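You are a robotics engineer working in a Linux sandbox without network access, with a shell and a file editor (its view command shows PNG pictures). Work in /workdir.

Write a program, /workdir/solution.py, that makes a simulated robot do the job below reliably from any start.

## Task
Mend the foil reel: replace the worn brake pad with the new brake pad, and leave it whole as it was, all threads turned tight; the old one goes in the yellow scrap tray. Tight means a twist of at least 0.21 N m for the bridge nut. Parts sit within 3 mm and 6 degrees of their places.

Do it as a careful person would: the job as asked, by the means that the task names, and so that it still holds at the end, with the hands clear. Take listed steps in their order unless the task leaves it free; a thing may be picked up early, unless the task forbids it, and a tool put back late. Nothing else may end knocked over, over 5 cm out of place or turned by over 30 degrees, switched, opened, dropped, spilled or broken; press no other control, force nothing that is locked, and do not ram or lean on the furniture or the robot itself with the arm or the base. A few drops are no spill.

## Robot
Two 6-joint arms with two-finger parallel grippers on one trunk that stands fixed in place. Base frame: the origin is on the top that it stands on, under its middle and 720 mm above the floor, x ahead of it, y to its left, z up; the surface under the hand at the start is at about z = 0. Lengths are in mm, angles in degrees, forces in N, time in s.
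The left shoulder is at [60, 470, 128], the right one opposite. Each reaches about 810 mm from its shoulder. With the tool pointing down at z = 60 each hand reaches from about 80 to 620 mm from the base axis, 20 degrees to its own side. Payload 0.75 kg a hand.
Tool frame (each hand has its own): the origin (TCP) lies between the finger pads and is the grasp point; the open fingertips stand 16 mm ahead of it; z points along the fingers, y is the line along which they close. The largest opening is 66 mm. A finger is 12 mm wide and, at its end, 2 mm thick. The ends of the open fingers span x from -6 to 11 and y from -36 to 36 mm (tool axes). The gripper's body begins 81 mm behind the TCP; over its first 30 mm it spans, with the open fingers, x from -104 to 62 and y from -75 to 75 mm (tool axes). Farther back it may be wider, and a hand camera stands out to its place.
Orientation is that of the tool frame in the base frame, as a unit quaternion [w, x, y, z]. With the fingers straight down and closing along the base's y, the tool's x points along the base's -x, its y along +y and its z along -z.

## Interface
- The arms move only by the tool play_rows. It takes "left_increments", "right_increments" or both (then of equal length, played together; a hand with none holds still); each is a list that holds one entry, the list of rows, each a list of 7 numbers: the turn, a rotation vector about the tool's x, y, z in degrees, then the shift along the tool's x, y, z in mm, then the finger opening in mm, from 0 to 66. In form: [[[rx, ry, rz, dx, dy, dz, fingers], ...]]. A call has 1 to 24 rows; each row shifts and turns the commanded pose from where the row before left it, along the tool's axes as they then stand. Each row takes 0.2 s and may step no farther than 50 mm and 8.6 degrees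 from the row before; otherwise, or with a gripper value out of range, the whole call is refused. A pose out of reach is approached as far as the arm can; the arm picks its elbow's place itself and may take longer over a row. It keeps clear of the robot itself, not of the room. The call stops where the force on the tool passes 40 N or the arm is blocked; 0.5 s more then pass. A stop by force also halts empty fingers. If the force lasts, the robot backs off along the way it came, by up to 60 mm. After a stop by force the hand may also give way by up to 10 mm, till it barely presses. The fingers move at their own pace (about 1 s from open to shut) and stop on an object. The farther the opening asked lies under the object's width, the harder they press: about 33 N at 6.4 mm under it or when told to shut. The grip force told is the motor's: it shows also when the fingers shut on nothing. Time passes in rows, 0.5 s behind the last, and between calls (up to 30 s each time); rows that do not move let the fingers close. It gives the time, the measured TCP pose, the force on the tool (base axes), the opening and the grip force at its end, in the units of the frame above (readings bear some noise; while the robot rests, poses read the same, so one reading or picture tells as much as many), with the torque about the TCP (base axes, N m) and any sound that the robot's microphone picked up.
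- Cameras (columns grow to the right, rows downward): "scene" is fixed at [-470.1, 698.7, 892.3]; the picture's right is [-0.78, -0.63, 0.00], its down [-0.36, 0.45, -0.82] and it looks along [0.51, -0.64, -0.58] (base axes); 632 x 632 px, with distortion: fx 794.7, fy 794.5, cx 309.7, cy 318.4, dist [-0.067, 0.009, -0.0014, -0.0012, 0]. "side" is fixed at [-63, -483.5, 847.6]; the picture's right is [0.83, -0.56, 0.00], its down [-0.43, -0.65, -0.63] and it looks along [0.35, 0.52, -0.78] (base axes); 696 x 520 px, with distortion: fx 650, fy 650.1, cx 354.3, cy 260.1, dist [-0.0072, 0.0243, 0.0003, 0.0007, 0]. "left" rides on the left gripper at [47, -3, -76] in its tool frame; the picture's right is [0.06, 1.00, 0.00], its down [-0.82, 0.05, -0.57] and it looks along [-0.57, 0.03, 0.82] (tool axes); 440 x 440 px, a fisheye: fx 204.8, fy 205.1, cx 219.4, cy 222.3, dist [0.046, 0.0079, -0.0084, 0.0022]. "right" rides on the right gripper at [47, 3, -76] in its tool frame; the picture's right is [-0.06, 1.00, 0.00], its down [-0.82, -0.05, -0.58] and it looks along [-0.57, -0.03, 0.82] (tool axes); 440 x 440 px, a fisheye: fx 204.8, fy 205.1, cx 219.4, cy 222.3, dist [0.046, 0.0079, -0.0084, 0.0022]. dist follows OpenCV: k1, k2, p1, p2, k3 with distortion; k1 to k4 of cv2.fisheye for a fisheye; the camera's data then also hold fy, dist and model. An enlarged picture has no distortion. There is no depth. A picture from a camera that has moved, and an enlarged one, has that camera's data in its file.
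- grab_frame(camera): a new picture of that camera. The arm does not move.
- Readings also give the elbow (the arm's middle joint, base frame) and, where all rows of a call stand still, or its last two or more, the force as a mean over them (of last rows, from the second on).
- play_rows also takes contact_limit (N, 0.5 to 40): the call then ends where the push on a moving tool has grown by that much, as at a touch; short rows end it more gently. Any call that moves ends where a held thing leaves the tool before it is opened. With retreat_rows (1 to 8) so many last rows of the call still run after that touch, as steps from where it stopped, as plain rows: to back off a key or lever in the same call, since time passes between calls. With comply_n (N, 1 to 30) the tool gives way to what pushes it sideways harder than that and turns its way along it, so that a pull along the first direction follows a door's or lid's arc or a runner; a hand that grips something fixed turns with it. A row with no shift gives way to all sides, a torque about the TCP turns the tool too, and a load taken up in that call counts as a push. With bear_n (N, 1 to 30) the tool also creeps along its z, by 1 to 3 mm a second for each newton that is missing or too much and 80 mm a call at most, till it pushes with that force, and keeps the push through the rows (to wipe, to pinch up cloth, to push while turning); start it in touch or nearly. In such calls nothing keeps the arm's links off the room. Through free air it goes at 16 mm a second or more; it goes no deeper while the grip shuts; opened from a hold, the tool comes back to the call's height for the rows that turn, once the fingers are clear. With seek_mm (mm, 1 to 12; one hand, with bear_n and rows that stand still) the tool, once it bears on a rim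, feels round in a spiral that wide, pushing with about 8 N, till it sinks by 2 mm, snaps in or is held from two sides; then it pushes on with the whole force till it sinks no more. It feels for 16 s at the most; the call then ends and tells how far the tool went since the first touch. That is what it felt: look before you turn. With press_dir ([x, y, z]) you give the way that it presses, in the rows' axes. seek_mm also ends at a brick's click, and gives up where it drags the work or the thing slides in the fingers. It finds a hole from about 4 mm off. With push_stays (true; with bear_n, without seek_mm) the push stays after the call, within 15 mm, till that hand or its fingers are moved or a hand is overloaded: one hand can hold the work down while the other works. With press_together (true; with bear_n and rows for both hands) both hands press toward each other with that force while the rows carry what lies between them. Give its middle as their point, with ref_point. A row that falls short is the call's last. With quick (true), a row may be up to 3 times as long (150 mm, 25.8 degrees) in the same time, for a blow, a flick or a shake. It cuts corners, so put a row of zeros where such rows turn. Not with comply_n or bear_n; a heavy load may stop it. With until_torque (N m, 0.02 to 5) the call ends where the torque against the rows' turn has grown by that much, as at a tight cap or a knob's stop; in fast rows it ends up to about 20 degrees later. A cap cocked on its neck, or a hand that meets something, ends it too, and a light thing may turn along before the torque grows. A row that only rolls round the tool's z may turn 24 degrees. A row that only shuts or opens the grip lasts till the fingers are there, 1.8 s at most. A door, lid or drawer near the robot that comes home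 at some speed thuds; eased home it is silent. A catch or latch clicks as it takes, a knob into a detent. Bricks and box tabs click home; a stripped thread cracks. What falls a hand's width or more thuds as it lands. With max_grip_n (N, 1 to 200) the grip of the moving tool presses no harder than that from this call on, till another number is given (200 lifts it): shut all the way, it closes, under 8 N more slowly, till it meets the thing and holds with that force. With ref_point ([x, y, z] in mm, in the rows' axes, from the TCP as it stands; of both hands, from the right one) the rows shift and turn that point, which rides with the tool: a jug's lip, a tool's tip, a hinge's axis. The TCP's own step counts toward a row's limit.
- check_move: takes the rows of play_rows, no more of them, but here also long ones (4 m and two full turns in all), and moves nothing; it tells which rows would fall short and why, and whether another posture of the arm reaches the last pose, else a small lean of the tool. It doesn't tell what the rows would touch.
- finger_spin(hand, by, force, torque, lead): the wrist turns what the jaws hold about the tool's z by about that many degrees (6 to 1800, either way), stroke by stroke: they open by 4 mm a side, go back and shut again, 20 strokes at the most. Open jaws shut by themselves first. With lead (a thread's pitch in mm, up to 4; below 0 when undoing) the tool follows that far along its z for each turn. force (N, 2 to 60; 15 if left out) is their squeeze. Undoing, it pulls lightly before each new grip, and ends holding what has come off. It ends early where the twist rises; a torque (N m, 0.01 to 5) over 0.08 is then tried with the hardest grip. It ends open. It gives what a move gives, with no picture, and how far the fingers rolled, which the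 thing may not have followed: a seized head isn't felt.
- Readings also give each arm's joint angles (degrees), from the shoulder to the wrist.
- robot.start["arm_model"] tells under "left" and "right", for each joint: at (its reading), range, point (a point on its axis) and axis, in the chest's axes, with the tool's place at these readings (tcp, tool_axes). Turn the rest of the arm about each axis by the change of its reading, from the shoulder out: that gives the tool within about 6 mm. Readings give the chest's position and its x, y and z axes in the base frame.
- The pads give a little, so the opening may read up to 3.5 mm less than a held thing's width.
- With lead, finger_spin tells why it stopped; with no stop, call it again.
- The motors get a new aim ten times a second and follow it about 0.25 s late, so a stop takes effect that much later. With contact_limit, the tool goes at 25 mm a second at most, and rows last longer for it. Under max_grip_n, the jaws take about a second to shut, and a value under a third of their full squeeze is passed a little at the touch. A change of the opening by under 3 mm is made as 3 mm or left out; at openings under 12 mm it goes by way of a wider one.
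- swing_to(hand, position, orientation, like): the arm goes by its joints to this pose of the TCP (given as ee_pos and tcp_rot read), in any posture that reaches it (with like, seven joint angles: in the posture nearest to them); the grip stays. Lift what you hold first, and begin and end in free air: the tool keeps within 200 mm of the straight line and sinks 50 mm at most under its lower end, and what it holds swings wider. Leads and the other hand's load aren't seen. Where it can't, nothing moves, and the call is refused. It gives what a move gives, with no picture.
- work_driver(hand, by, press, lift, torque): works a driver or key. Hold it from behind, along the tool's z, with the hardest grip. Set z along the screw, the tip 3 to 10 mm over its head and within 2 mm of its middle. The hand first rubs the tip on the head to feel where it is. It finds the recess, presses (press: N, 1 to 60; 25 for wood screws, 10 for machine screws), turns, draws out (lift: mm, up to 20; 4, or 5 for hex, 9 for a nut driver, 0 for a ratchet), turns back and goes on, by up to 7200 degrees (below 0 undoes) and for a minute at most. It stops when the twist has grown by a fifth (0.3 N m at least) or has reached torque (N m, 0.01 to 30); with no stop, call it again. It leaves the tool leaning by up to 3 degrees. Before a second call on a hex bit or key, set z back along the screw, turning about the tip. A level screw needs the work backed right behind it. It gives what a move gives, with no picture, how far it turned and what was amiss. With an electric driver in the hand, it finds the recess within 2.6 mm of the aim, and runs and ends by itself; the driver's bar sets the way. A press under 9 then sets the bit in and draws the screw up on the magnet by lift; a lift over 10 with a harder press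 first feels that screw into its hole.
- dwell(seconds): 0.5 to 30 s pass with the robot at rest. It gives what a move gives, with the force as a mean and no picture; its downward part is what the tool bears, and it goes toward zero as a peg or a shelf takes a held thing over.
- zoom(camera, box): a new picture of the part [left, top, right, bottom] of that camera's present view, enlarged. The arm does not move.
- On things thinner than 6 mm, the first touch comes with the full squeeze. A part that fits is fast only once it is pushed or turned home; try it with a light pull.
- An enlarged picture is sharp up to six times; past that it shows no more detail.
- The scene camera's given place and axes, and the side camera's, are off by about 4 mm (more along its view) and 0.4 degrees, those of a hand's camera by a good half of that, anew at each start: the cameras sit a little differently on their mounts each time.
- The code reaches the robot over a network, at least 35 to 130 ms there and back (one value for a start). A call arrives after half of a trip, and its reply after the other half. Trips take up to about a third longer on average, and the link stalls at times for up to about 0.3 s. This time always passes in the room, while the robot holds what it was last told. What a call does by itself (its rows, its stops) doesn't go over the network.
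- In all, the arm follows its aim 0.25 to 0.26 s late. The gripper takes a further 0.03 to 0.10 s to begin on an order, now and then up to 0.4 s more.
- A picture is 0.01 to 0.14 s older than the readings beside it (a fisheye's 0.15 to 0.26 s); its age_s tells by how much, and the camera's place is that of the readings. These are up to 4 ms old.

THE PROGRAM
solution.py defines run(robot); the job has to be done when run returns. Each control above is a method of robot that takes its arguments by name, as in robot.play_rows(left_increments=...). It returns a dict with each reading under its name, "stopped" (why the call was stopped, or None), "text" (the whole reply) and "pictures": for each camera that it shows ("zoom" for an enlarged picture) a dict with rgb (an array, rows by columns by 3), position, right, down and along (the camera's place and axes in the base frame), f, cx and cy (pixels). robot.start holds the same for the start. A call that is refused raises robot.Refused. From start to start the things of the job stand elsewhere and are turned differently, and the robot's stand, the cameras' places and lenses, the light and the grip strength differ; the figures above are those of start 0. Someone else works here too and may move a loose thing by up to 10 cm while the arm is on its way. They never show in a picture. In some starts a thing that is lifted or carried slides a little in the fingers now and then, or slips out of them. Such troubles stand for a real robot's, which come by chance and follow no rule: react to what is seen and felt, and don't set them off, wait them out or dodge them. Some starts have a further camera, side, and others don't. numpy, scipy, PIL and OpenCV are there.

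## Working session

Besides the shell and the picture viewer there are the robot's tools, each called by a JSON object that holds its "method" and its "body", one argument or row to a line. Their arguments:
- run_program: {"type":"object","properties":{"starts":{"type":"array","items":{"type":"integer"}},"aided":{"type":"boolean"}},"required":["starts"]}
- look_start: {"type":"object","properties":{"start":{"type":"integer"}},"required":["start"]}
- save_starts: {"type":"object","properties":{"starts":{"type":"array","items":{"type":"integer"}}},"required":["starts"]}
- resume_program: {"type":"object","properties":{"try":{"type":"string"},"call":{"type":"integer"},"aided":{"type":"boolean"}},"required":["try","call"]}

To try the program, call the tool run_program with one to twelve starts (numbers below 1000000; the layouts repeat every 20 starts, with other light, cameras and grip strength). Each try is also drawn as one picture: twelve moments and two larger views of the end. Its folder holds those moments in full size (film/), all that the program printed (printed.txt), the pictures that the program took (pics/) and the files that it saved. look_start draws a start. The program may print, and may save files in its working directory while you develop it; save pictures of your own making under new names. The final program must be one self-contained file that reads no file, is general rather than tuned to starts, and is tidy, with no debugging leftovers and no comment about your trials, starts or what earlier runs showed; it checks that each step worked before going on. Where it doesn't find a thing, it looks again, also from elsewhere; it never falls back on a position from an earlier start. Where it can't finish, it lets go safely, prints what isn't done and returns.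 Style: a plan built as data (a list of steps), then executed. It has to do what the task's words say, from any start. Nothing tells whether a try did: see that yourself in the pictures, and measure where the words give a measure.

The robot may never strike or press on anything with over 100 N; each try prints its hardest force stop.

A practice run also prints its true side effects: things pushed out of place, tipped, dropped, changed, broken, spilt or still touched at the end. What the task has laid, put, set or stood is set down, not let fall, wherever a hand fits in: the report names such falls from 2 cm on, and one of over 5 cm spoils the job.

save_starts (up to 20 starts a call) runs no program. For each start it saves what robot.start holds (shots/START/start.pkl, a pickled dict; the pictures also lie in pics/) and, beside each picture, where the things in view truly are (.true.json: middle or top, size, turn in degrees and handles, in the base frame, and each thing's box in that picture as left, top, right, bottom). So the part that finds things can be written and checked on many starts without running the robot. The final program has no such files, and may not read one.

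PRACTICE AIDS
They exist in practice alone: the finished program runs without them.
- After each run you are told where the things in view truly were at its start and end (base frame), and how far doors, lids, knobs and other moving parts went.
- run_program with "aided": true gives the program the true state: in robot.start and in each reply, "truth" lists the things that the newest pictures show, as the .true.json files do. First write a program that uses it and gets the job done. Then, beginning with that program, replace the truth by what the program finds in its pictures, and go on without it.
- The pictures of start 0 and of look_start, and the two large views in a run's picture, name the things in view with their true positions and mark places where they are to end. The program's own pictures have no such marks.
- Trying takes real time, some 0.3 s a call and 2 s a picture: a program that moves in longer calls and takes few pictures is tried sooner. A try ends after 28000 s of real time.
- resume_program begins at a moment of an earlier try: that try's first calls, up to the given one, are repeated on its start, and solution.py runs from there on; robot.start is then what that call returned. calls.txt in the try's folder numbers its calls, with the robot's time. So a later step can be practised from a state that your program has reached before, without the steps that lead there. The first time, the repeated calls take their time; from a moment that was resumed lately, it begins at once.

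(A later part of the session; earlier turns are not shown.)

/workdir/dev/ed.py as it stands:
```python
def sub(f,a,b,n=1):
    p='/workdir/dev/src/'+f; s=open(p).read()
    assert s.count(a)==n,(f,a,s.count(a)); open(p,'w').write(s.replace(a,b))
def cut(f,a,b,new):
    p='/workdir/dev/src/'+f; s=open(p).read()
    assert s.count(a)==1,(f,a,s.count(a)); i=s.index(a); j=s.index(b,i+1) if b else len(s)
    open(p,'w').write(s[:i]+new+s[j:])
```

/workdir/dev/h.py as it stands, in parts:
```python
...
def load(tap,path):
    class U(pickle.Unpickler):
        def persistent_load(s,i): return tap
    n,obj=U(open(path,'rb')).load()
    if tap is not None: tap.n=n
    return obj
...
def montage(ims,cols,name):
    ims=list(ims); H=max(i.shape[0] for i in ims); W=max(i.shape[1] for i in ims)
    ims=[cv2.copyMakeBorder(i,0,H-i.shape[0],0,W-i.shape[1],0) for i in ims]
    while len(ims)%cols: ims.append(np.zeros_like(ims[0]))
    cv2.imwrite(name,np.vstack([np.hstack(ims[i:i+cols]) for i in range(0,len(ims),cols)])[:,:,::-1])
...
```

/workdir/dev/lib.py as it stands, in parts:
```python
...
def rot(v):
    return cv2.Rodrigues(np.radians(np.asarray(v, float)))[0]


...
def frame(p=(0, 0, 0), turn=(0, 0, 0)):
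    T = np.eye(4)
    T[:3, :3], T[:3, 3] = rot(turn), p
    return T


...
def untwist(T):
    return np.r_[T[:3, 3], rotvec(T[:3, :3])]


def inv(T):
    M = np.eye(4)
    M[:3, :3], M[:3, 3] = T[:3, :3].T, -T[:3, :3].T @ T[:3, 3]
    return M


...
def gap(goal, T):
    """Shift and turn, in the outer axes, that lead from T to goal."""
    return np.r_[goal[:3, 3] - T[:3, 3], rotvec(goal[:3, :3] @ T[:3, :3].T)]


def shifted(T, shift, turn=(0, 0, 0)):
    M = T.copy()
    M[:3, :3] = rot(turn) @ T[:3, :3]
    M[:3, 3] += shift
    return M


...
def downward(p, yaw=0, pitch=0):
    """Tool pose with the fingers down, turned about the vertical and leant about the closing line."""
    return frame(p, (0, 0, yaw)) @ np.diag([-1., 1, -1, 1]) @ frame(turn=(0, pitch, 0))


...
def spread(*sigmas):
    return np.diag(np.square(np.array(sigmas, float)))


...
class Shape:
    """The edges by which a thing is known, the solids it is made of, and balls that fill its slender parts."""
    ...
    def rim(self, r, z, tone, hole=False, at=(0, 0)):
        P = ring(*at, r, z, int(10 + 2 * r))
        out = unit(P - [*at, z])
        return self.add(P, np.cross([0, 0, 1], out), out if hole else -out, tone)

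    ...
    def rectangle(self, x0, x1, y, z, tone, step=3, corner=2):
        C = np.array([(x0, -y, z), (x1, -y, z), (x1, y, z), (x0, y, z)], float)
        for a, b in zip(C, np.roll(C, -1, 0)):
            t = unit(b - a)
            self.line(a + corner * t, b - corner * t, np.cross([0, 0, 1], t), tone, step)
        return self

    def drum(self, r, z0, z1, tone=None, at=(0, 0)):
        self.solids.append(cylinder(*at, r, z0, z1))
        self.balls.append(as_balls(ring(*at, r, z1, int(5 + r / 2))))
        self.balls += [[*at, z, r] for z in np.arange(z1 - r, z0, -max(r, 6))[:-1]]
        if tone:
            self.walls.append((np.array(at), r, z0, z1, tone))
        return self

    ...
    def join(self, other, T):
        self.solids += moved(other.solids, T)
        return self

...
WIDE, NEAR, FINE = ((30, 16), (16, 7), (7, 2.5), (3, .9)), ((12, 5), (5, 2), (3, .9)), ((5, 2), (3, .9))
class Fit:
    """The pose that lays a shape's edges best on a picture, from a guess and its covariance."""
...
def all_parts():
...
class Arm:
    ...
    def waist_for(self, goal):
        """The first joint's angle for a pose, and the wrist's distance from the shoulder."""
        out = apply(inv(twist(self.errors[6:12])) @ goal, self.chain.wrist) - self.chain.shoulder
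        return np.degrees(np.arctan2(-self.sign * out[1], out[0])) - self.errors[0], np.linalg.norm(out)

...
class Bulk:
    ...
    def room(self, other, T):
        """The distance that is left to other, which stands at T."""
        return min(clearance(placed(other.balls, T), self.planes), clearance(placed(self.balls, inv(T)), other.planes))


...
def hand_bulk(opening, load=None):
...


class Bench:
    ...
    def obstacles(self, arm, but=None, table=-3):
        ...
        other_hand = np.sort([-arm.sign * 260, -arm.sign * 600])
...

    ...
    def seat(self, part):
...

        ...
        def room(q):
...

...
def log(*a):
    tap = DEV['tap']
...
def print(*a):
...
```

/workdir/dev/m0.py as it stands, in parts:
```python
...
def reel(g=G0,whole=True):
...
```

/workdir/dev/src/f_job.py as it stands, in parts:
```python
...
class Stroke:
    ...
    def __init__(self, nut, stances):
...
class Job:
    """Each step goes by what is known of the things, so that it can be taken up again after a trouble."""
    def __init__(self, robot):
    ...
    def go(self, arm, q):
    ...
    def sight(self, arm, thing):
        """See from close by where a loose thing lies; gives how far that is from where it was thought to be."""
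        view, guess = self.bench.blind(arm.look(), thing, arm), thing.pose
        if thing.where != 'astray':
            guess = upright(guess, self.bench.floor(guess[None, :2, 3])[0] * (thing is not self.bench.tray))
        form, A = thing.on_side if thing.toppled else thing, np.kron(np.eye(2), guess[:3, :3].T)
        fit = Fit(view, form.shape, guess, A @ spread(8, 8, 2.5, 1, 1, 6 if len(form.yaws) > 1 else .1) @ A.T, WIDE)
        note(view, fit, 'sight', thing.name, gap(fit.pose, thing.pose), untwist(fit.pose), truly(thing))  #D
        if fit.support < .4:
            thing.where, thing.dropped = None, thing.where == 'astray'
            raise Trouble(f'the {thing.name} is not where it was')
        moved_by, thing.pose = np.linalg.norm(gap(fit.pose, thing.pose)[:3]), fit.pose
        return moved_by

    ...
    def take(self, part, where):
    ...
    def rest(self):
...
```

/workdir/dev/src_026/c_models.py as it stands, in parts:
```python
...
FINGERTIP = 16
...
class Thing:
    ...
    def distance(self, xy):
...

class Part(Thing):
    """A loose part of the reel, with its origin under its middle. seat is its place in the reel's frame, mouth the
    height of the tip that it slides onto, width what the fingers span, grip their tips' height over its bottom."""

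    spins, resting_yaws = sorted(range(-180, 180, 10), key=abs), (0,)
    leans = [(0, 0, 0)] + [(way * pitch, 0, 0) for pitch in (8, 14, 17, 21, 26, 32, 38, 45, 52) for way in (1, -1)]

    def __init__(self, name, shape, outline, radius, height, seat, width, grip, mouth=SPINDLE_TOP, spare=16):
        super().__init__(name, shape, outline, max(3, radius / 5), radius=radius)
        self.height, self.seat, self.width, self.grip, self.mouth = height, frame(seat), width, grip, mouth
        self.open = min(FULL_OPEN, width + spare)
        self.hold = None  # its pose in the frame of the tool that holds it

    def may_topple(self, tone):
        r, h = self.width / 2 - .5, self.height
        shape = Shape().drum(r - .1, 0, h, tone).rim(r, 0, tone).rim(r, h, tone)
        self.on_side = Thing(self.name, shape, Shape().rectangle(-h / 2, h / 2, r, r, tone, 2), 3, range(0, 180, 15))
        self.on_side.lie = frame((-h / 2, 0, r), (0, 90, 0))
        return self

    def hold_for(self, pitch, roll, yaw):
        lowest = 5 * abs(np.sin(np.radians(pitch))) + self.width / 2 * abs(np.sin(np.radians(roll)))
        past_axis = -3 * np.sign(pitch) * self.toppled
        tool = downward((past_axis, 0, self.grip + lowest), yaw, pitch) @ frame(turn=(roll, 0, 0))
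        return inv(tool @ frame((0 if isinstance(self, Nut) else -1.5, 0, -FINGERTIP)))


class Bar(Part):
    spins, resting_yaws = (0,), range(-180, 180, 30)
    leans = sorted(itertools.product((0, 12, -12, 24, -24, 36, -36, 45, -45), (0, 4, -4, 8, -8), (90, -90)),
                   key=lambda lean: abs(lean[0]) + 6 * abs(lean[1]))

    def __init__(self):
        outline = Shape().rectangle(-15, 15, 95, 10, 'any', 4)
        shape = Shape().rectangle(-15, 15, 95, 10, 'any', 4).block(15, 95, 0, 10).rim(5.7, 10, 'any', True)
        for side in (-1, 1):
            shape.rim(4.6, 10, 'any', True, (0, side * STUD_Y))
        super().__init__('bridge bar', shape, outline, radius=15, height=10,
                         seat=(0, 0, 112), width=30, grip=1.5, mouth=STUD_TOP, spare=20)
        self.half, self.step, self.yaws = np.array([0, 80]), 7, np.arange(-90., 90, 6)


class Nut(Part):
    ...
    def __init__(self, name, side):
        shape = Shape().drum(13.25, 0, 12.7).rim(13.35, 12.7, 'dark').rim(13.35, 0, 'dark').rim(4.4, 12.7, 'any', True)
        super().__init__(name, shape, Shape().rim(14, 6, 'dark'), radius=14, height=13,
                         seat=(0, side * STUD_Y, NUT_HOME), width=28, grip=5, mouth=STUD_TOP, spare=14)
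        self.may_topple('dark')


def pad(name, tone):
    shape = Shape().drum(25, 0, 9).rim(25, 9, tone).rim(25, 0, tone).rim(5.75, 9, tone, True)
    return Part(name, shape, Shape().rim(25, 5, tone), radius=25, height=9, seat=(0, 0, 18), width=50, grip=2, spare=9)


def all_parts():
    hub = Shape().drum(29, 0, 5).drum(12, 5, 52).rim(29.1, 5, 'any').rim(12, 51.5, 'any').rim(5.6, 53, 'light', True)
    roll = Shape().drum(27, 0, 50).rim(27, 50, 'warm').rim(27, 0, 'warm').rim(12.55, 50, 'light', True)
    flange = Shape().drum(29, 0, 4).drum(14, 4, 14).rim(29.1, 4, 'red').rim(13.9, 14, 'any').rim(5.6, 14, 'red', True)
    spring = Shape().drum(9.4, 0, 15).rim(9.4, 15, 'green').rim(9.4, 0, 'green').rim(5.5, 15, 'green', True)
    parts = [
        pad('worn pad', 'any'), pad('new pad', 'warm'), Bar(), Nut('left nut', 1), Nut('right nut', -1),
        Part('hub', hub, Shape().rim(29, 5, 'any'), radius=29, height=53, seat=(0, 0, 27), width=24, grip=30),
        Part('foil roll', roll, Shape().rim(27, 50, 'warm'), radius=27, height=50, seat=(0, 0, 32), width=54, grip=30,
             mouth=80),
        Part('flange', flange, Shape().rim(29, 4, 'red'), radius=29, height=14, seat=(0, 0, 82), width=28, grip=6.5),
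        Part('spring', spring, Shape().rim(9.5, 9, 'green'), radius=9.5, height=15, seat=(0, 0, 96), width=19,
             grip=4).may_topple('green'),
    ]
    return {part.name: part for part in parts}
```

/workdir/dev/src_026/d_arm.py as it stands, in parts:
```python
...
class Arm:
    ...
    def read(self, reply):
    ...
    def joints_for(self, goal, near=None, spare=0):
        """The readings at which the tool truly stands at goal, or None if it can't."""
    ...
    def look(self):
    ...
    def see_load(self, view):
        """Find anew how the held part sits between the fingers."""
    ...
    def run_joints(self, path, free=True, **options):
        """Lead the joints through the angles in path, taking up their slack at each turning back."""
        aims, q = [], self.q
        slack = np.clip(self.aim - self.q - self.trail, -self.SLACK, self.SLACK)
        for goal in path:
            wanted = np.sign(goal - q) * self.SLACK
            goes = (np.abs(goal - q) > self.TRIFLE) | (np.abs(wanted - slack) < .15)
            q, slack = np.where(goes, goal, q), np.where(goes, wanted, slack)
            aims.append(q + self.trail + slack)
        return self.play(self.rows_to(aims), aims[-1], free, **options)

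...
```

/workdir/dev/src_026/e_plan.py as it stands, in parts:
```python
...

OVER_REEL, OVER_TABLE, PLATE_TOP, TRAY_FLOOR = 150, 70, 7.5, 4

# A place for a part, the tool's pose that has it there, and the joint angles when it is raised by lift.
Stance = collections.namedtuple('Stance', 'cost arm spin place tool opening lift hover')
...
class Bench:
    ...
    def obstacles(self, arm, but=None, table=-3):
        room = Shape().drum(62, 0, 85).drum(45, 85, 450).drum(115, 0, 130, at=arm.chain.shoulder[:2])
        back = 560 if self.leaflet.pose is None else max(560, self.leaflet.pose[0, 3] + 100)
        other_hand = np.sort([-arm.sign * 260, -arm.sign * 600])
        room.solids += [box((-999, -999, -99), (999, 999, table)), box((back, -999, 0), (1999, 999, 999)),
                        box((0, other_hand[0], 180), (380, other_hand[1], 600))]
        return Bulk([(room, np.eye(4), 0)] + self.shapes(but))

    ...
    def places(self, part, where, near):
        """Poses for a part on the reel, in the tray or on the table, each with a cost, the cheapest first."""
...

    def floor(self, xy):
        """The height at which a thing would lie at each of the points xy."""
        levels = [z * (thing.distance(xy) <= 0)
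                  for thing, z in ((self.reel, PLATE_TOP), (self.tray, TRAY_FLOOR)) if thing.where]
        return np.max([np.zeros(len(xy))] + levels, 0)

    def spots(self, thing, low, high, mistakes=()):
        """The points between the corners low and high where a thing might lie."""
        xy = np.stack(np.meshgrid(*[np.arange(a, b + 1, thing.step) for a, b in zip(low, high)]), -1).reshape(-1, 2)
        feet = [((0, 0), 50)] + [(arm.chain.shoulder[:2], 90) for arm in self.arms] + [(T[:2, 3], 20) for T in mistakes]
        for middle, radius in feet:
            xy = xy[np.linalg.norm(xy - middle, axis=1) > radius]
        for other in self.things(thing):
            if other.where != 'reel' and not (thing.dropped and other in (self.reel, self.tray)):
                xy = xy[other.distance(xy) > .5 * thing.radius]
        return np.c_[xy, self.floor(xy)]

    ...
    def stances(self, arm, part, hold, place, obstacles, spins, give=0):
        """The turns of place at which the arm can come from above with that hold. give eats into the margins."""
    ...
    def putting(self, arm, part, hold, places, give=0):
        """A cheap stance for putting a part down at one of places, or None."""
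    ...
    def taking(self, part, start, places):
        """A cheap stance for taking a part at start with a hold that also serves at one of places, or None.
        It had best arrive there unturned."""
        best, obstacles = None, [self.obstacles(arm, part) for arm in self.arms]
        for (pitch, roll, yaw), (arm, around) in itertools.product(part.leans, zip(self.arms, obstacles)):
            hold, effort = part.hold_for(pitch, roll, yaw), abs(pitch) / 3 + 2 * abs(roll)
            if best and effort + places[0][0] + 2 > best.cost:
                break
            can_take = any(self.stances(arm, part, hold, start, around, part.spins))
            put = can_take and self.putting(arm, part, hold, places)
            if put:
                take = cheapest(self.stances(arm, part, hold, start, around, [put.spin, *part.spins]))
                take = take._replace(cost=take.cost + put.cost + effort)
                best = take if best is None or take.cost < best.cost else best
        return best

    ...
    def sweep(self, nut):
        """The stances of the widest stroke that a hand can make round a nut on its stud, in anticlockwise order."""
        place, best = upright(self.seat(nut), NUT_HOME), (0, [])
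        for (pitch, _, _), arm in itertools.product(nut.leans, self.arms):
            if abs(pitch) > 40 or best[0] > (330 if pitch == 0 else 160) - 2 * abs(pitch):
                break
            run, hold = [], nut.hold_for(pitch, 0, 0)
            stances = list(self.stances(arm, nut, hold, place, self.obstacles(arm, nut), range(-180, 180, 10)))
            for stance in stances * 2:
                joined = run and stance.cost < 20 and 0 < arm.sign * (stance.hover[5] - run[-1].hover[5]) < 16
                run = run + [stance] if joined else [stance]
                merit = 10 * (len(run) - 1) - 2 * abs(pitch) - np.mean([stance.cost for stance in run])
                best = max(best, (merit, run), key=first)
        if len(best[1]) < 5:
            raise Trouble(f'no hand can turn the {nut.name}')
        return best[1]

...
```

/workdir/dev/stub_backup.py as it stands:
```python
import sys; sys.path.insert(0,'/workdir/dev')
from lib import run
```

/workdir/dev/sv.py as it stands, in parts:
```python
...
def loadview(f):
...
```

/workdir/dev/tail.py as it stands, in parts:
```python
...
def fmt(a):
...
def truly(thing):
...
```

```bash
cd /workdir; cp dev/stub_backup.py solution.py; cat > dev/en.py <<'E'
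import glob,re,sys,collections
S=collections.defaultdict(list)
for f in sorted(sum([glob.glob(f'/workdir/runs/{p}_*/log.txt') for p in sys.argv[1:]],[])):
    r=f.split('/')[-2][1:].replace('start',''); cur=None
    for l in open(f):
        m=re.match(r'#(\d+) put (.*) reel (\w+) ',l)
        if m: cur=[r+'#'+m[1]]; S[m[2].replace('left ','').replace('right ','')].append(cur)
        m=re.match(r'#\d+ enter (\S+) (\S+) \[(\S+) (\S+) (\S+)',l)
        if m: cur.append(f's{float(m[2]):.0f}({m[3]},{m[4]},{m[5]})')
for k,v in S.items():
    print(k,len(v),collections.Counter(len(c)-1 for c in v))
    for c in v:
        if len(c)>2: print('   ',' '.join(c))
E
python dev/en.py 022 023 024 027; grep -E '^time_s|^== ' runs/027_start142/tap.txt | grep -A8 '^== 752'
```

```text
new pad 24 Counter({1: 17, 2: 3, 0: 2, 3: 2})
    23_112#303 s0(3.2,-1.4,-1.6) s3(2.9,-0.7,-2.9) s4(2.5,-0.1,-7.7)
    23_115#432 s0(1.2,-0.6,-1.3) s3(-1.4,-0.1,-5.3)
    23_119#438 s0(0.2,-1.1,-1.5) s3(-1.8,-1.0,-4.0)
    27_150#311 s0(0.2,0.5,-1.0) s3(-2.1,0.2,-2.2) s4(-3.1,0.8,-8.4)
    27_159#400 s0(-0.1,-0.2,-3.0) s3(-1.5,-0.3,-5.2)
hub 23 Counter({1: 17, 2: 3, 0: 2, 3: 1})
    23_112#336 s0(1.0,0.6,-2.1) s3(0.9,0.8,-8.4)
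    23_115#465 s0(1.5,3.4,-0.3) s3(0.5,3.9,-0.1) s4(0.1,-0.5,-10.3)
    27_157#361 s0(0.2,-0.9,-3.0) s3(-0.4,-0.5,-8.2)
    27_159#430 s0(-0.6,0.7,-3.2) s3(-0.6,0.6,-8.1)
foil roll 23 Counter({1: 12, 2: 5, 0: 2, 3: 2, 4: 2})
    23_100#382 s0(0.2,0.9,-2.2) s3(0.3,2.1,-4.7)
    23_102#512 s0(0.1,-1.2,-2.9) s3(-0.6,-1.1,-8.0)
    23_112#372 s0(1.2,-2.8,0.6) s3(1.9,-4.6,-0.6) s4(0.0,-1.2,-11.6)
    23_114#416 s0(-0.8,1.3,0.5) s3(0.1,0.0,0.5) s4(0.8,-0.2,0.3) s0(2.7,-0.0,-3.8)
    24_121#414 s0(0.2,2.2,-0.9) s3(-0.1,2.3,-0.9) s4(0.9,3.1,-0.9) s0(-0.1,-0.4,-6.2)
    24_124#372 s0(0.4,-1.1,-2.4) s3(-0.0,-0.6,-4.8)
    24_125#358 s0(-0.7,-0.3,-0.6) s3(0.5,0.5,-5.2)
    24_129#362 s0(1.0,2.3,-0.4) s3(0.4,-0.4,-4.1)
    27_155#464 s0(0.6,1.8,-0.5) s3(-1.3,0.4,-2.5) s4(-1.9,1.4,-5.9)
flange 25 Counter({1: 18, 0: 4, 2: 2, 3: 1})
    27_142#525 s0(0.3,1.8,-2.5) s3(0.6,1.0,-6.6)
    27_150#414 s0(-0.5,0.4,-3.0) s3(-0.0,0.1,-6.3)
    27_157#422 s0(1.1,-0.5,-2.5) s3(-0.1,-0.7,-3.0) s4(-0.3,-0.4,-8.5)
spring 23 Counter({1: 16, 2: 5, 0: 2})
    23_112#430 s0(2.9,-1.5,0.5) s3(0.6,-0.3,-6.9)
    23_114#484 s0(-1.1,-1.0,-3.3) s3(0.1,-1.0,-4.3)
    23_115#572 s0(0.6,0.3,-2.3) s3(0.3,-0.7,-6.9)
    24_123#430 s0(0.1,-1.3,-2.9) s3(-0.0,-0.8,-7.4)
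    24_125#421 s0(-0.5,2.7,-1.2) s3(0.0,0.7,-7.0)
bridge bar 28 Counter({1: 9, 2: 8, 0: 7, 4: 3, 3: 1})
    23_102#608 s0(0.2,-3.4,0.5) s3(0.6,-0.6,-6.1)
    23_112#467 s0(-0.7,0.0,-2.7) s3(-0.2,0.2,-7.2)
    23_115#606 s0(2.4,-3.9,0.3) s3(4.2,-3.1,0.3) s4(5.1,-5.6,0.3) s0(0.7,-0.5,-5.2)
    23_119#585 s0(-0.3,1.1,-3.3) s3(-0.4,0.5,-5.2)
    24_123#462 s0(-0.3,0.3,-2.0) s3(-0.1,0.3,-3.8)
    24_125#445 s0(0.8,-1.4,-0.2) s3(-0.1,-0.4,-7.1)
    27_142#724 s0(2.6,-2.5,0.3) s3(2.9,-3.1,0.5) s4(4.5,-3.7,0.7) s0(-0.9,-4.3,0.5)
    27_150#477 s0(0.0,0.3,-3.0) s3(-0.4,0.4,-5.9) s0(-0.5,-0.3,-6.1)
    27_153#469 s0(-0.3,1.7,-0.2) s3(-0.5,1.0,-7.2)
    27_155#552 s0(1.5,-2.2,0.0) s3(2.1,-4.4,0.1) s4(3.3,-4.7,-0.1) s0(0.2,-0.8,-9.9)
    27_158#470 s0(-0.8,-1.9,0.1) s3(-1.2,-0.9,-5.3)
    27_159#559 s0(1.0,2.3,-0.1) s3(-0.8,0.3,-6.7)
nut 44 Counter({1: 37, 0: 4, 2: 2, 3: 1})
    23_114#647 s0(0.0,-0.6,-0.6) s3(-0.4,-1.5,-5.8)
    24_123#602 s0(-0.6,2.4,-0.7) s3(-0.1,-0.0,-5.9)
    24_125#567 s0(1.8,1.1,0.5) s3(1.7,0.5,0.4) s4(-0.6,0.3,-6.3)
== 752 play_rows {'left_increments': 5} stopped=None
time_s: 1253.3
== 753 play_rows {'left_increments': 21} stopped=None
time_s: 1256.2
== 754 dwell {'seconds': 1} stopped=None
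time_s: 1257.7
== 755 play_rows {'left_increments': 2} stopped=None
time_s: 1258.5
== 756 dwell {'seconds': 1} stopped=None
```

```bash
cd /workdir; python - <<'E'
import cv2,glob,numpy as np,sys
sys.path.insert(0,'dev'); import h
L=[('027_start150',316,'load'),('027_start150',369,'sight'),('027_start150',400,'tip'),('027_start159',579,'sight'),('023_start119',769,'sight'),('023_start112',640,'sight'),('023_start114',142,'sight'),('027_start142',784,'load')]
ims=[cv2.imread(f'runs/{r}/fits/{n:04d}_{k}.jpg')[:,:,::-1] for r,n,k in L]
h.montage([cv2.resize(i,(500,500),interpolation=cv2.INTER_AREA) for i in ims],4,'pics/t1.png')
E
grep -E '^#(5[7-9][0-9]) ' runs/027_start159/log.txt | cut -c1-250; python - <<'E'
import glob,re,sys
v=[]
for f in glob.glob('/workdir/runs/02[47]_*/log.txt'):
    for l in open(f):
        m=re.match(r'#(\d+) sight \w+ nut .*sup ([\d.]+)',l)
        if m: v.append((m[2],f.split('/')[-2],m[1]))
print(sorted(v)[:14])
E
```

```text
#570 enter 6.50 3 [-0.8 0.3 -6.7 0.2 -0.1 -0.4] [-0.8, -4.6, -1.0] T[([130.0, -1.0, 134.0], -90.0, 2)]
#571 learn right [0.0 -0.1 0.1 -0.0 0.0 -0.0] sup 0.78 n 129
#571 load bridge bar [0.1 -0.3 0.2 -1.1 -0.1 0.7] [137.6 0.8 128.9 -1.0 -0.2 0.4] T[([130.0, -1.0, 134.0], -90.0, 1)] sup 0.80 n 139
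#572 sink 112.00 3 [-1.0 0.4 -0.3 0.3 -0.4 -0.0] [0.6, 0.2, 5.9]
#575 learn right [-0.1 0.5 0.3 0.0 0.1 0.0] sup 0.74 n 316
#575 tip bridge bar [-0.1 -0.3 -0.7 -0.2 -0.5 0.2] T[([130.0, 0.0, 117.0], -90.0, 0)] sup 0.82 n 126
#575 ===== 15 ('bring', 'left nut', 'reel') t 1100.30 1146.80 cpu 121.86
#575 take left nut left 6.49 -150 -130.00 14.12 [39.8 -1.7 121.1 13.4 60.6 -95.5]
#579 sight left nut [3.6 5.0 -3.9 0.8 -0.2 -0.0] [283.9 243.1 -1.9 0.7 -0.3 20.0] T[([273.0, 236.0, 7.0], 71.0, 0), ([175.0, -241.0, 7.0], -42.0, 0)] sup 0.39 n 72
#579 PRINT bring left nut reel: the left nut is not where it was
#584 search left nut 4 False 0.26 [319.3 357.5 0.0 0.0 0.0 -0.0] T[([273.0, 236.0, 7.0], 71.0, 0), ([175.0, -241.0, 7.0], -42.0, 0)]
#584 search left nut 4 False 0.27 [449.4 340.4 0.0 0.0 0.0 0.0] T[([273.0, 236.0, 7.0], 71.0, 0), ([175.0, -241.0, 7.0], -42.0, 0)]
#588 search left nut 3 False 0.71 [280.7 240.0 0.0 0.0 0.0 -0.1] T[([273.0, 236.0, 7.0], 71.0, 0), ([175.0, -241.0, 7.0], -42.0, 0)]
#588 way 2 1 [2, 1] [48.0, 24.9]
#590 search left nut 1 False 0.76 [280.1 239.4 0.0 0.0 0.0 0.0] T[([273.0, 236.0, 7.0], 71.0, 0), ([175.0, -241.0, 7.0], -42.0, 0)]
#590 search left nut 1 True 0.35 [277.7 239.2 13.5 -3.4 90.0 3.4] T[([273.0, 236.0, 7.0], 71.0, 0), ([175.0, -241.0, 7.0], -42.0, 0)]
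#590 take left nut left 6.49 -150 -149.98 14.00 [40.3 1.2 117.5 11.6 65.8 -113.4]
#590 way 1 2 [2, 2] [21.9, 28.7]
#593 sight left nut [2.4 1.0 3.0 -0.1 0.2 0.0] [282.5 240.4 3.0 -0.1 0.2 0.0] T[([273.0, 236.0, 7.0], 71.0, 0), ([175.0, -241.0, 7.0], -42.0, 0)] sup 0.69 n 73
#595 sight left nut [-0.7 -0.4 -1.6 0.2 -0.4 0.0] [281.9 240.0 1.4 0.1 -0.2 0.0] T[([273.0, 236.0, 7.0], 71.0, 0), ([175.0, -241.0, 7.0], -42.0, 0)] sup 0.67 n 72
#599 at [-1.5 0.5 -0.0 -0.1 0.1 -0.2]
[('0.17', '024_start123', '584'), ('0.39', '027_start159', '579'), ('0.61', '024_start129', '576'), ('0.62', '024_start129', '554'), ('0.66', '024_start129', '552'), ('0.66', '027_start153', '140'), ('0.66', '027_start153', '578'), ('0.67', '024_start129', '134'), ('0.67', '024_start129', '77'), ('0.67', '027_start153', '580'), ('0.67', '027_start159', '595'), ('0.68', '024_start129', '468'), ('0.68', '024_start129', '574'), ('0.68', '027_start157', '640')]
```

View /workdir/pics/t1.png

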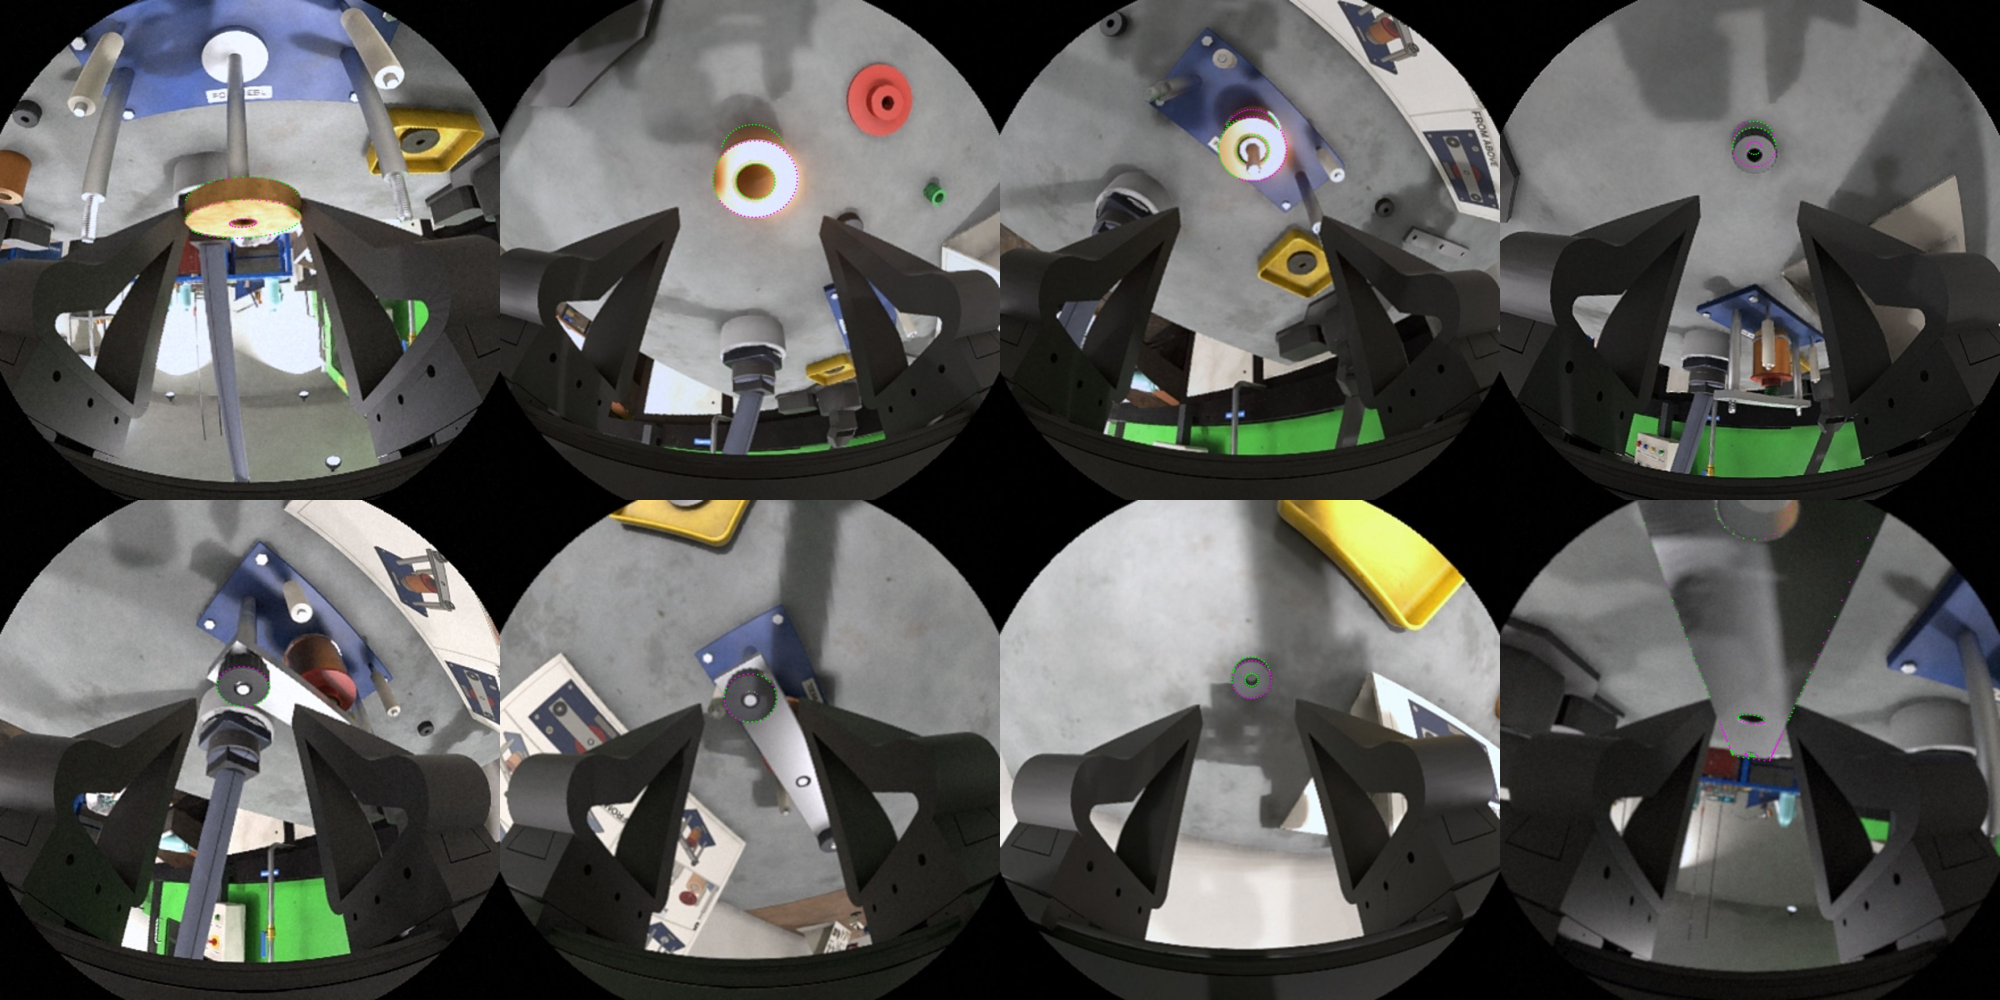

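```bash
cd /workdir; cat > dev/y2.py <<'E'
import sys,glob; sys.path.insert(0,'/workdir/dev')
from sv import *
old=all_parts()
def padshape(top,hole): return Shape().drum(25, 0, 9).rim(25, 9, top).rim(25, 0, 'warm').rim(5.75, 9, hole, True)
V={'new pad':[old['new pad'].shape,padshape('warm','any'),padshape('any','any')],
   'foil roll':[old['foil roll'].shape,Shape().drum(27, 0, 50).rim(27, 50, 'any').rim(27, 0, 'warm').rim(12.55, 50, 'light', True)],
   'nut':[old['left nut'].shape,Shape().drum(13.25, 0, 12.7).rim(13.35, 12.7, 'any').rim(13.35, 0, 'dark').rim(4.4, 12.7, 'any', True)]}
R=collections.defaultdict(list); rng=np.random.default_rng(0)
for f in sorted(glob.glob('/workdir/runs/02[347]_*/fits/*.pkl')):
    kind=f.split('_')[-1][:-4]
    if kind=='learn': continue
    a=pickle.load(open(f,'rb'))[0]; name='nut' if 'nut' in a[1] else a[1]
    if name not in V: continue
    a,v,pose=loadview(f)
    if kind=='sight' and pose[2,3]>50: continue
    if kind=='sight': g=shifted(pose,(*rng.normal(0,3,2),0)); d=spread(8,8,2.5,1,1,.1); P=WIDE
    elif kind=='load': g=shifted(pose,rng.normal(0,.7,3)); d=spread(1.5,1.5,2,1.5,1.5,.3); P=NEAR
    else: g=shifted(pose,rng.normal(0,.7,3)); d=spread(.8,.8,3,2,2,.3); P=NEAR
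    F=[Fit(v,s,g,d,P) for s in V[name]]
    R[name,kind].append([[x.support,*gap(x.pose,F[0].pose)[:3]] for x in F])
for k in sorted(R):
    A=np.array(R[k]); sys.stdout.write(f'{k} {len(A)}\n')
    for j in range(A.shape[1]):
        sys.stdout.write(f'    low {np.sort(A[:,j,0])[:8]} med {np.median(A[:,j,0]):.2f} dxy {np.percentile(np.hypot(A[:,j,1],A[:,j,2]),[50,90,98])} dz {np.percentile(A[:,j,3],[5,50,95])}\n')
E
time python dev/y2.py
```

```text
('foil roll', 'load') 107
    low [0.55 0.57 0.57 0.57 0.58 0.59 0.59 0.63] med 0.76 dxy [0. 0. 0.] dz [0. 0. 0.]
    low [0.57 0.6  0.61 0.62 0.62 0.64 0.66 0.67] med 0.78 dxy [0.11 0.38 0.62] dz [-0.12  0.08  0.25]
('foil roll', 'sight') 71
    low [0.48 0.59 0.7  0.7  0.71 0.72 0.73 0.75] med 0.81 dxy [0. 0. 0.] dz [0. 0. 0.]
    low [0.75 0.76 0.76 0.77 0.77 0.77 0.78 0.78] med 0.84 dxy [0.07 0.24 0.37] dz [-0.16  0.07  0.54]
('foil roll', 'tip') 14
    low [0.46 0.81 0.81 0.81 0.83 0.84 0.84 0.84] med 0.84 dxy [0. 0. 0.] dz [0. 0. 0.]
    low [0.7  0.8  0.81 0.82 0.82 0.84 0.84 0.84] med 0.84 dxy [0.1  0.21 0.34] dz [-2.53  0.34  1.19]
('new pad', 'load') 68
    low [0.48 0.49 0.52 0.54 0.59 0.62 0.63 0.63] med 0.72 dxy [0. 0. 0.] dz [0. 0. 0.]
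    low [0.55 0.57 0.6  0.63 0.63 0.63 0.63 0.64] med 0.80 dxy [0.04 0.11 0.23] dz [-0.47 -0.13  0.14]
    low [0.71 0.72 0.72 0.73 0.75 0.75 0.75 0.75] med 0.80 dxy [0.13 0.23 0.41] dz [-0.81 -0.15  0.14]
('new pad', 'sight') 60
    low [0.02 0.59 0.61 0.66 0.66 0.66 0.67 0.67] med 0.77 dxy [0. 0. 0.] dz [0. 0. 0.]
    low [0.09 0.68 0.68 0.7  0.71 0.72 0.75 0.75] med 0.82 dxy [0.04 0.1  0.14] dz [-0.19 -0.    0.18]
    low [0.13 0.76 0.79 0.79 0.79 0.81 0.81 0.81] med 0.83 dxy [0.16 0.73 1.07] dz [-2.44 -0.7  -0.12]
('new pad', 'tip') 14
    low [0.61 0.71 0.78 0.81 0.82 0.83 0.85 0.85] med 0.85 dxy [0. 0. 0.] dz [0. 0. 0.]
    low [0.62 0.7  0.77 0.83 0.84 0.84 0.85 0.85] med 0.85 dxy [0.03 0.04 0.06] dz [-0.14 -0.03  0.04]
    low [0.73 0.83 0.84 0.84 0.85 0.85 0.85 0.85] med 0.85 dxy [0.07 0.3  0.41] dz [-2.16 -0.81 -0.01]
('nut', 'load') 204
    low [0.58 0.58 0.59 0.59 0.59 0.59 0.6  0.62] med 0.71 dxy [0. 0. 0.] dz [0. 0. 0.]
    low [0.61 0.63 0.65 0.66 0.66 0.67 0.67 0.67] med 0.75 dxy [0.1  0.26 0.5 ] dz [-0.96 -0.18  0.02]
('nut', 'sight') 127
    low [0.14 0.28 0.41 0.52 0.52 0.59 0.6  0.62] med 0.72 dxy [0. 0. 0.] dz [0. 0. 0.]
    low [0.19 0.64 0.65 0.67 0.67 0.69 0.7  0.7 ] med 0.77 dxy [0.18 0.56 1.51] dz [-1.59 -0.39  0.15]
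('nut', 'tip') 105
    low [0.56 0.58 0.61 0.61 0.61 0.61 0.61 0.62] med 0.71 dxy [0. 0. 0.] dz [0. 0. 0.]
    low [0.62 0.63 0.63 0.63 0.66 0.66 0.66 0.66] med 0.74 dxy [0.04 0.51 1.05] dz [-1.87 -0.04  0.09]
real	1m13.862s
user	0m59.539s
sys	0m1.382s
```

```bash
cd /workdir; python - <<'E'
import sys; sys.path.insert(0,'dev')
from ed import *
# colour-agnostic top rims
sub('c_models.py',".rim(13.35, 12.7, 'dark').rim(13.35, 0, 'dark')",".rim(13.35, 12.7, 'any').rim(13.35, 0, 'dark')")
sub('c_models.py',"Shape().drum(25, 0, 9).rim(25, 9, tone).rim(25, 0, tone).rim(5.75, 9, tone, True)","Shape().drum(25, 0, 9).rim(25, 9, 'any').rim(25, 0, tone).rim(5.75, 9, 'any', True)")
sub('c_models.py',".rim(27, 50, 'warm').rim(27, 0, 'warm')",".rim(27, 50, 'any').rim(27, 0, 'warm')")
# leans
sub('c_models.py','''class Part(Thing):
''','''class Lean(collections.namedtuple('Lean', 'pitch yaw roll offset', defaults=(0, 0, 0))):
    """How a hand stands to the part that it holds; offset is its distance from the middle, toward the wrist."""

    def effort(self):
        return abs(self.pitch) / 3 + 2 * abs(self.roll) + self.offset / 6


class Part(Thing):
''')
sub('c_models.py',"    leans = [(0, 0, 0)] + [(way * pitch, 0, 0) for pitch in (8, 14, 17, 21, 26, 32, 38, 45, 52) for way in (1, -1)]",
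 "    leans = [Lean(0)] + [Lean(way * pitch) for pitch in (8, 14, 17, 21, 26, 32, 38, 45, 52) for way in (1, -1)]")
cut('c_models.py',"    def hold_for(self","class Bar",'''    def hold_for(self, lean):
        lowest = 5 * abs(np.sin(np.radians(lean.pitch))) + self.width / 2 * abs(np.sin(np.radians(lean.roll)))
        along = lean.offset - 3 * np.sign(lean.pitch) * self.toppled
        tips = rot((0, 0, lean.yaw)) @ [along, 0, self.grip + lowest]
        tool = downward(tips, lean.yaw, lean.pitch) @ frame(turn=(lean.roll, 0, 0))
        return inv(tool @ frame((0 if isinstance(self, Nut) else -1.5, 0, -FINGERTIP)))


''')
cut('c_models.py',"    leans = sorted(itertools.product((0, 12","    def __init__(self):\n        outline = Shape().rectangle(-15",'''    leans = sorted([Lean(pitch, yaw, roll, offset) for pitch in (0, 12, -12, 24, -24, 36, 45) for yaw in (90, -90)
                    for roll in (0, 4, -4, 8, -8) for offset in (0, 20, 35) if pitch > 30 or not offset],
                   key=Lean.effort)

''')
cut('e_plan.py',"        for (pitch, roll, yaw), (arm, around) in","            if put:",'''        for lean, (arm, around) in itertools.product(part.leans, zip(self.arms, obstacles)):
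            if best and lean.effort() + places[0][0] + 2 > best.cost:
                break
            hold, lifted = part.hold_for(lean), part.hold_for(lean._replace(roll=lean.roll / 2))  # the pads square it
            can_take = any(self.stances(arm, part, hold, start, around, part.spins))
            put = can_take and self.putting(arm, part, lifted, places)
''')
sub('e_plan.py',"take.cost + put.cost + effort)","take.cost + put.cost + lean.effort())")
sub('e_plan.py','''        for (pitch, _, _), arm in itertools.product(nut.leans, self.arms):
            if abs(pitch) > 40 or best[0] > (330 if pitch == 0 else 160) - 2 * abs(pitch):
                break
            run, hold = [], nut.hold_for(pitch, 0, 0)
''','''        for lean, arm in itertools.product(nut.leans, self.arms):
            pitch = abs(lean.pitch)
            if pitch > 40 or best[0] > (330 if pitch == 0 else 160) - 2 * pitch:
                break
            run, hold = [], nut.hold_for(lean)
''')
sub('e_plan.py',"- 2 * abs(pitch) - np.mean","- 2 * pitch - np.mean")
# wall
sub('e_plan.py',"        back = 560 if self.leaflet.pose is None else max(560, self.leaflet.pose[0, 3] + 100)\n","        back = self.reel.pose[0, 3] + TO_THE_WALL if self.reel.where else 500\n")
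sub('e_plan.py',"OVER_REEL, OVER_TABLE, PLATE_TOP, TRAY_FLOOR = 150, 70, 7.5, 4\n","OVER_REEL, OVER_TABLE, PLATE_TOP, TRAY_FLOOR = 150, 70, 7.5, 4\nTO_THE_WALL = 390  # free depth of the bench behind the reel, which is bolted to it\n")
# floor only under parts
sub('e_plan.py','''    def floor(self, xy):
        """The height at which a thing would lie at each of the points xy."""
        levels = [z * (thing.distance(xy) <= 0)
                  for thing, z in ((self.reel, PLATE_TOP), (self.tray, TRAY_FLOOR)) if thing.where]
''','''    def floor(self, thing, xy):
        """The height at which a thing would lie at each of the points xy."""
        levels = [z * (under.distance(xy) <= 0) for under, z in ((self.reel, PLATE_TOP), (self.tray, TRAY_FLOOR))
                  if under.where and isinstance(thing, Part)]
''')
sub('e_plan.py',"np.c_[xy, self.floor(xy)]","np.c_[xy, self.floor(thing, xy)]")
sub('f_job.py',"self.bench.floor(guess[None, :2, 3])[0] * (thing is not self.bench.tray))","self.bench.floor(thing, guess[None, :2, 3])[0])")
# waist clip
sub('d_arm.py',"            aims.append(q + self.trail + slack)\n","            aims.append(np.minimum(q + self.trail + slack, [self.WAIST_STOP + .35] + 5 * [180]))\n")
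E
cat >> dev/tail.py <<'E'

def bar_test(job, *leans):
    b = job.bench; bar = b.parts['bridge bar']
    for lean in leans:
        Bar.leans = [Lean(lean[0], y, r, lean[2]) for y in (90, -90) for r in {lean[1], -lean[1]}]
        job.take(bar, 'table'); arm = next(a for a in job.arms if a.load)
        for k in range(3):
            arm.read(job.robot.dwell(seconds=10)); arm.see_load(arm.look())
            print(lean, k, arm.reply[arm.side + '_force'], fmt(untwist(arm.pose @ bar.hold)), truly(bar))
        job.put(bar, 'table')
Job.bar_test = bar_test

def limit_test(job):
    job.rest(); arm = job.arms[0]
    job.go(arm, arm.joints_for(downward((200, 60, 260))))
    def row(dx, dz=0):
        r = job.robot.play_rows(left_increments=[[[0, 0, 0, dx, 0, dz, arm.grip]] * (3 if dx > 0 else 1)])
        print(dx, r['left_ee_pos'], r['left_joint angles'], [l for l in r['text'].split('\n') if 'reach' in l])
    row(20); row(0); row(0, -8); row(-10); row(-10); row(-10)
Job.limit_test = limit_test
E
cat runs/027_start142/checkpoints.txt | tail -2; python dev/build.py resume=/workdir/runs/027_start142/ck_14.pkl "patch=PLAN[14:]=[('bar_test',(45,0,0),(45,0,20),(45,0,35),(45,0,50),(45,8,35),(36,8,35)),('limit_test',)]"
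```

```text
13 call 544
14 call 578
```

{"method": "resume_program", "body": {
  "try": "027_start142",
  "call": 578,
  "aided": true
}}

```text
start 142: the program crashed; ended at 1047 s after 0 calls; force stops 0; side effects: none; picture: runs/029_start142/film.png
truly, at the start (base frame, mm): new brake pad middle [170.0, 214.0, 5.0], turned 61.0 degrees; reel hub middle [130.0, 0.0, 54.0], turned -90.0 degrees; narrow foil roll middle [130.0, 0.0, 57.0], turned -90.0 degrees; reel flange middle [130.0, 0.0, 89.0], turned -90.0 degrees; brake spring middle [130.0, 0.0, 104.0], turned -90.0 degrees; bridge bar middle [130.0, 0.0, 117.0], turned -90.0 degrees; bridge nut middle [130.0, 80.0, 129.0], turned -90.0 degrees; bridge nut middle [130.0, -80.0, 129.0], turned -90.0 degrees; yellow scrap tray top [122.0, -198.0, 4.0], turned -162.0 degrees; leaflet middle [397.0, -55.0, 133.0], turned -90.0 degrees; yellow scrap tray middle [122.0, -198.0, 14.0], turned -162.0 degrees
truly, at the end (base frame, mm): new brake pad middle [130.0, -1.0, 23.0], turned 60.0 degrees; reel hub middle [130.0, 0.0, 54.0], turned -90.0 degrees; narrow foil roll middle [130.0, -1.0, 57.0], turned -90.0 degrees; reel flange middle [130.0, 0.0, 89.0], turned -90.0 degrees; brake spring middle [129.0, 0.0, 104.0], turned -93.0 degrees; bridge bar middle [353.0, 320.0, 5.0], turned 151.0 degrees; bridge nut middle [294.0, 241.0, 7.0], turned -145.0 degrees; bridge nut middle [231.0, -315.0, 7.0], turned -16.0 degrees; worn brake pad middle [118.0, -201.0, 9.0], turned -162.0 degrees; yellow scrap tray top [118.0, -198.0, 4.0], turned -162.0 degrees; yellow scrap tray middle [118.0, -198.0, 14.0], turned -162.0 degrees; leaflet middle [397.0, -55.0, 133.0], turned -90.0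 degrees
Traceback (most recent call last):
  File "/workdir/dev/lib.py", line 1663, in carry_out
    getattr(job, step[0])(*step[1:])
    ~~~~~~~~~~~~~~~~~~~~~^^^^^^^^^^^
  File "/workdir/dev/lib.py", line 1758, in bar_test
    job.take(bar, 'table'); arm = next(a for a in job.arms if a.load)
    ~~~~~~~~^^^^^^^^^^^^^^
  File "/workdir/dev/lib.py", line 1459, in take
    stance = stance or bench.taking(part, part.pose, bench.relay(part, where))
                                                     ~~~~~~~~~~~^^^^^^^^^^^^^
  File "/workdir/dev/lib.py", line 1141, in relay
    raise Trouble(f'there is no way to bring the {part.name} to the {where}')
lib.Trouble: there is no way to bring the bridge bar to the table

During handling of the above exception, another exception occurred:

Traceback (most recent call last):
  File "/workdir/dev/lib.py", line 1733, in run
    ok = carry_out(job, step)
  File "/workdir/dev/lib.py", line 1666, in carry_out
    print(f'{" ".join(step)}: {trouble}')
             ~~~~~~~~^^^^^^
TypeError: sequence item 1: expected str instance, tuple found
```

```bash
cd /workdir; cat > dev/y3.py <<'E'
import sys; sys.path.insert(0,'/workdir/dev')
from lib import *
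P=lambda *a: sys.stdout.write(' '.join(map(fmt,a))+'\n')
n,job=H.load(None,'/workdir/runs/027_start142/ck_14.pkl'); b=job.bench; bar=b.parts['bridge bar']
for lean in [Lean(p,y,r,e) for p in (36,45) for y in (90,-90) for r in (0,8,-8) for e in (0,35)]:
    out=[]
    for arm in job.arms:
        ob=b.obstacles(arm,bar)
        t=list(b.stances(arm,bar,bar.hold_for(lean),bar.pose,ob,[0])); h=bar.hold_for(lean._replace(roll=lean.roll/2))
        s=list(b.stances(arm,bar,h,b.seat(bar),ob,[0]))
        out.append((round(t[0].cost,1) if t else None, round(s[0].cost,1) if s else None, round(arm.waist_for(b.seat(bar)@inv(h))[0],1), round(float(ob.room(hand_bulk(50),bar.pose@inv(h))),1), round(float(ob.room(hand_bulk(50),b.seat(bar)@inv(h))),1)))
    P(lean,*[str([None if x is None else float(x) for x in o]) for o in out])
E
python dev/y3.py
```

```text
Lean(pitch=36, yaw=90, roll=0, offset=0) [1.3, None, 79.7, 4.7, 14.2] [None, None, 83.8, 4.7, 14.2]
Lean(pitch=36, yaw=90, roll=0, offset=35) [None, None, 78.5, -25.7, 19.7] [None, None, 84.1, -25.7, 19.7]
Lean(pitch=36, yaw=90, roll=8, offset=0) [None, None, 82.1, 0.9, 13.2] [None, None, 85.2, 0.9, 13.2]
Lean(pitch=36, yaw=90, roll=8, offset=35) [None, None, 81.2, -29.5, 17.1] [None, None, 85.5, -29.5, 17.1]
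Lean(pitch=36, yaw=90, roll=-8, offset=0) [0.8, None, 77.3, 5.6, 14.1] [None, None, 82.4, 5.6, 14.1]
Lean(pitch=36, yaw=90, roll=-8, offset=35) [None, None, 75.8, -21.6, 20.1] [None, None, 82.8, -21.6, 20.1]
Lean(pitch=36, yaw=-90, roll=0, offset=0) [None, None, 84.2, 6.1, 14.2] [None, None, 79.1, -43.3, 14.2]
Lean(pitch=36, yaw=-90, roll=0, offset=35) [None, None, 84.5, 6.1, 19.7] [None, None, 77.9, -43.4, 19.7]
Lean(pitch=36, yaw=-90, roll=8, offset=0) [None, None, 82.7, 5.6, 14.1] [None, None, 76.7, -44.7, 14.1]
Lean(pitch=36, yaw=-90, roll=8, offset=35) [None, None, 83.2, 5.7, 20.1] [None, None, 75.2, -44.8, 20.1]
Lean(pitch=36, yaw=-90, roll=-8, offset=0) [None, None, 85.6, 5.6, 13.4] [None, None, 81.6, -44.7, 13.4]
Lean(pitch=36, yaw=-90, roll=-8, offset=35) [4.4, None, 85.9, 5.7, 17.4] [None, None, 80.6, -44.8, 17.4]
Lean(pitch=45, yaw=90, roll=0, offset=0) [None, None, 78.8, -12.2, 14.3] [None, None, 84.0, -12.2, 14.3]
Lean(pitch=45, yaw=90, roll=0, offset=35) [None, None, 77.5, -42.6, 20.4] [None, None, 84.4, -42.6, 20.4]
Lean(pitch=45, yaw=90, roll=8, offset=0) [None, None, 81.5, -19.6, 14.0] [None, None, 85.4, -19.6, 14.0]
Lean(pitch=45, yaw=90, roll=8, offset=35) [None, None, 80.4, -50.0, 17.9] [None, None, 85.7, -50.0, 17.9]
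Lean(pitch=45, yaw=90, roll=-8, offset=0) [1.1, None, 76.3, -4.0, 14.1] [None, None, 82.7, -4.0, 14.1]
Lean(pitch=45, yaw=90, roll=-8, offset=35) [None, 3.2, 74.6, -34.4, 18.9] [None, None, 83.1, -34.4, 18.9]
Lean(pitch=45, yaw=-90, roll=0, offset=0) [None, None, 84.4, 6.3, 14.3] [None, None, 78.2, -23.3, 14.3]
Lean(pitch=45, yaw=-90, roll=0, offset=35) [None, None, 84.7, 5.1, 20.4] [None, None, 76.8, -23.4, 20.4]
Lean(pitch=45, yaw=-90, roll=8, offset=0) [None, None, 83.1, 6.0, 14.1] [None, None, 75.7, -24.7, 14.1]
Lean(pitch=45, yaw=-90, roll=8, offset=35) [None, None, 83.4, 6.1, 18.9] [None, 1.9, 74.0, -24.8, 18.9]
Lean(pitch=45, yaw=-90, roll=-8, offset=0) [3.7, None, 85.8, 6.1, 14.0] [None, None, 80.9, -24.7, 14.0]
Lean(pitch=45, yaw=-90, roll=-8, offset=35) [None, None, 86.0, 3.5, 18.5] [None, None, 79.7, -24.8, 18.5]
```

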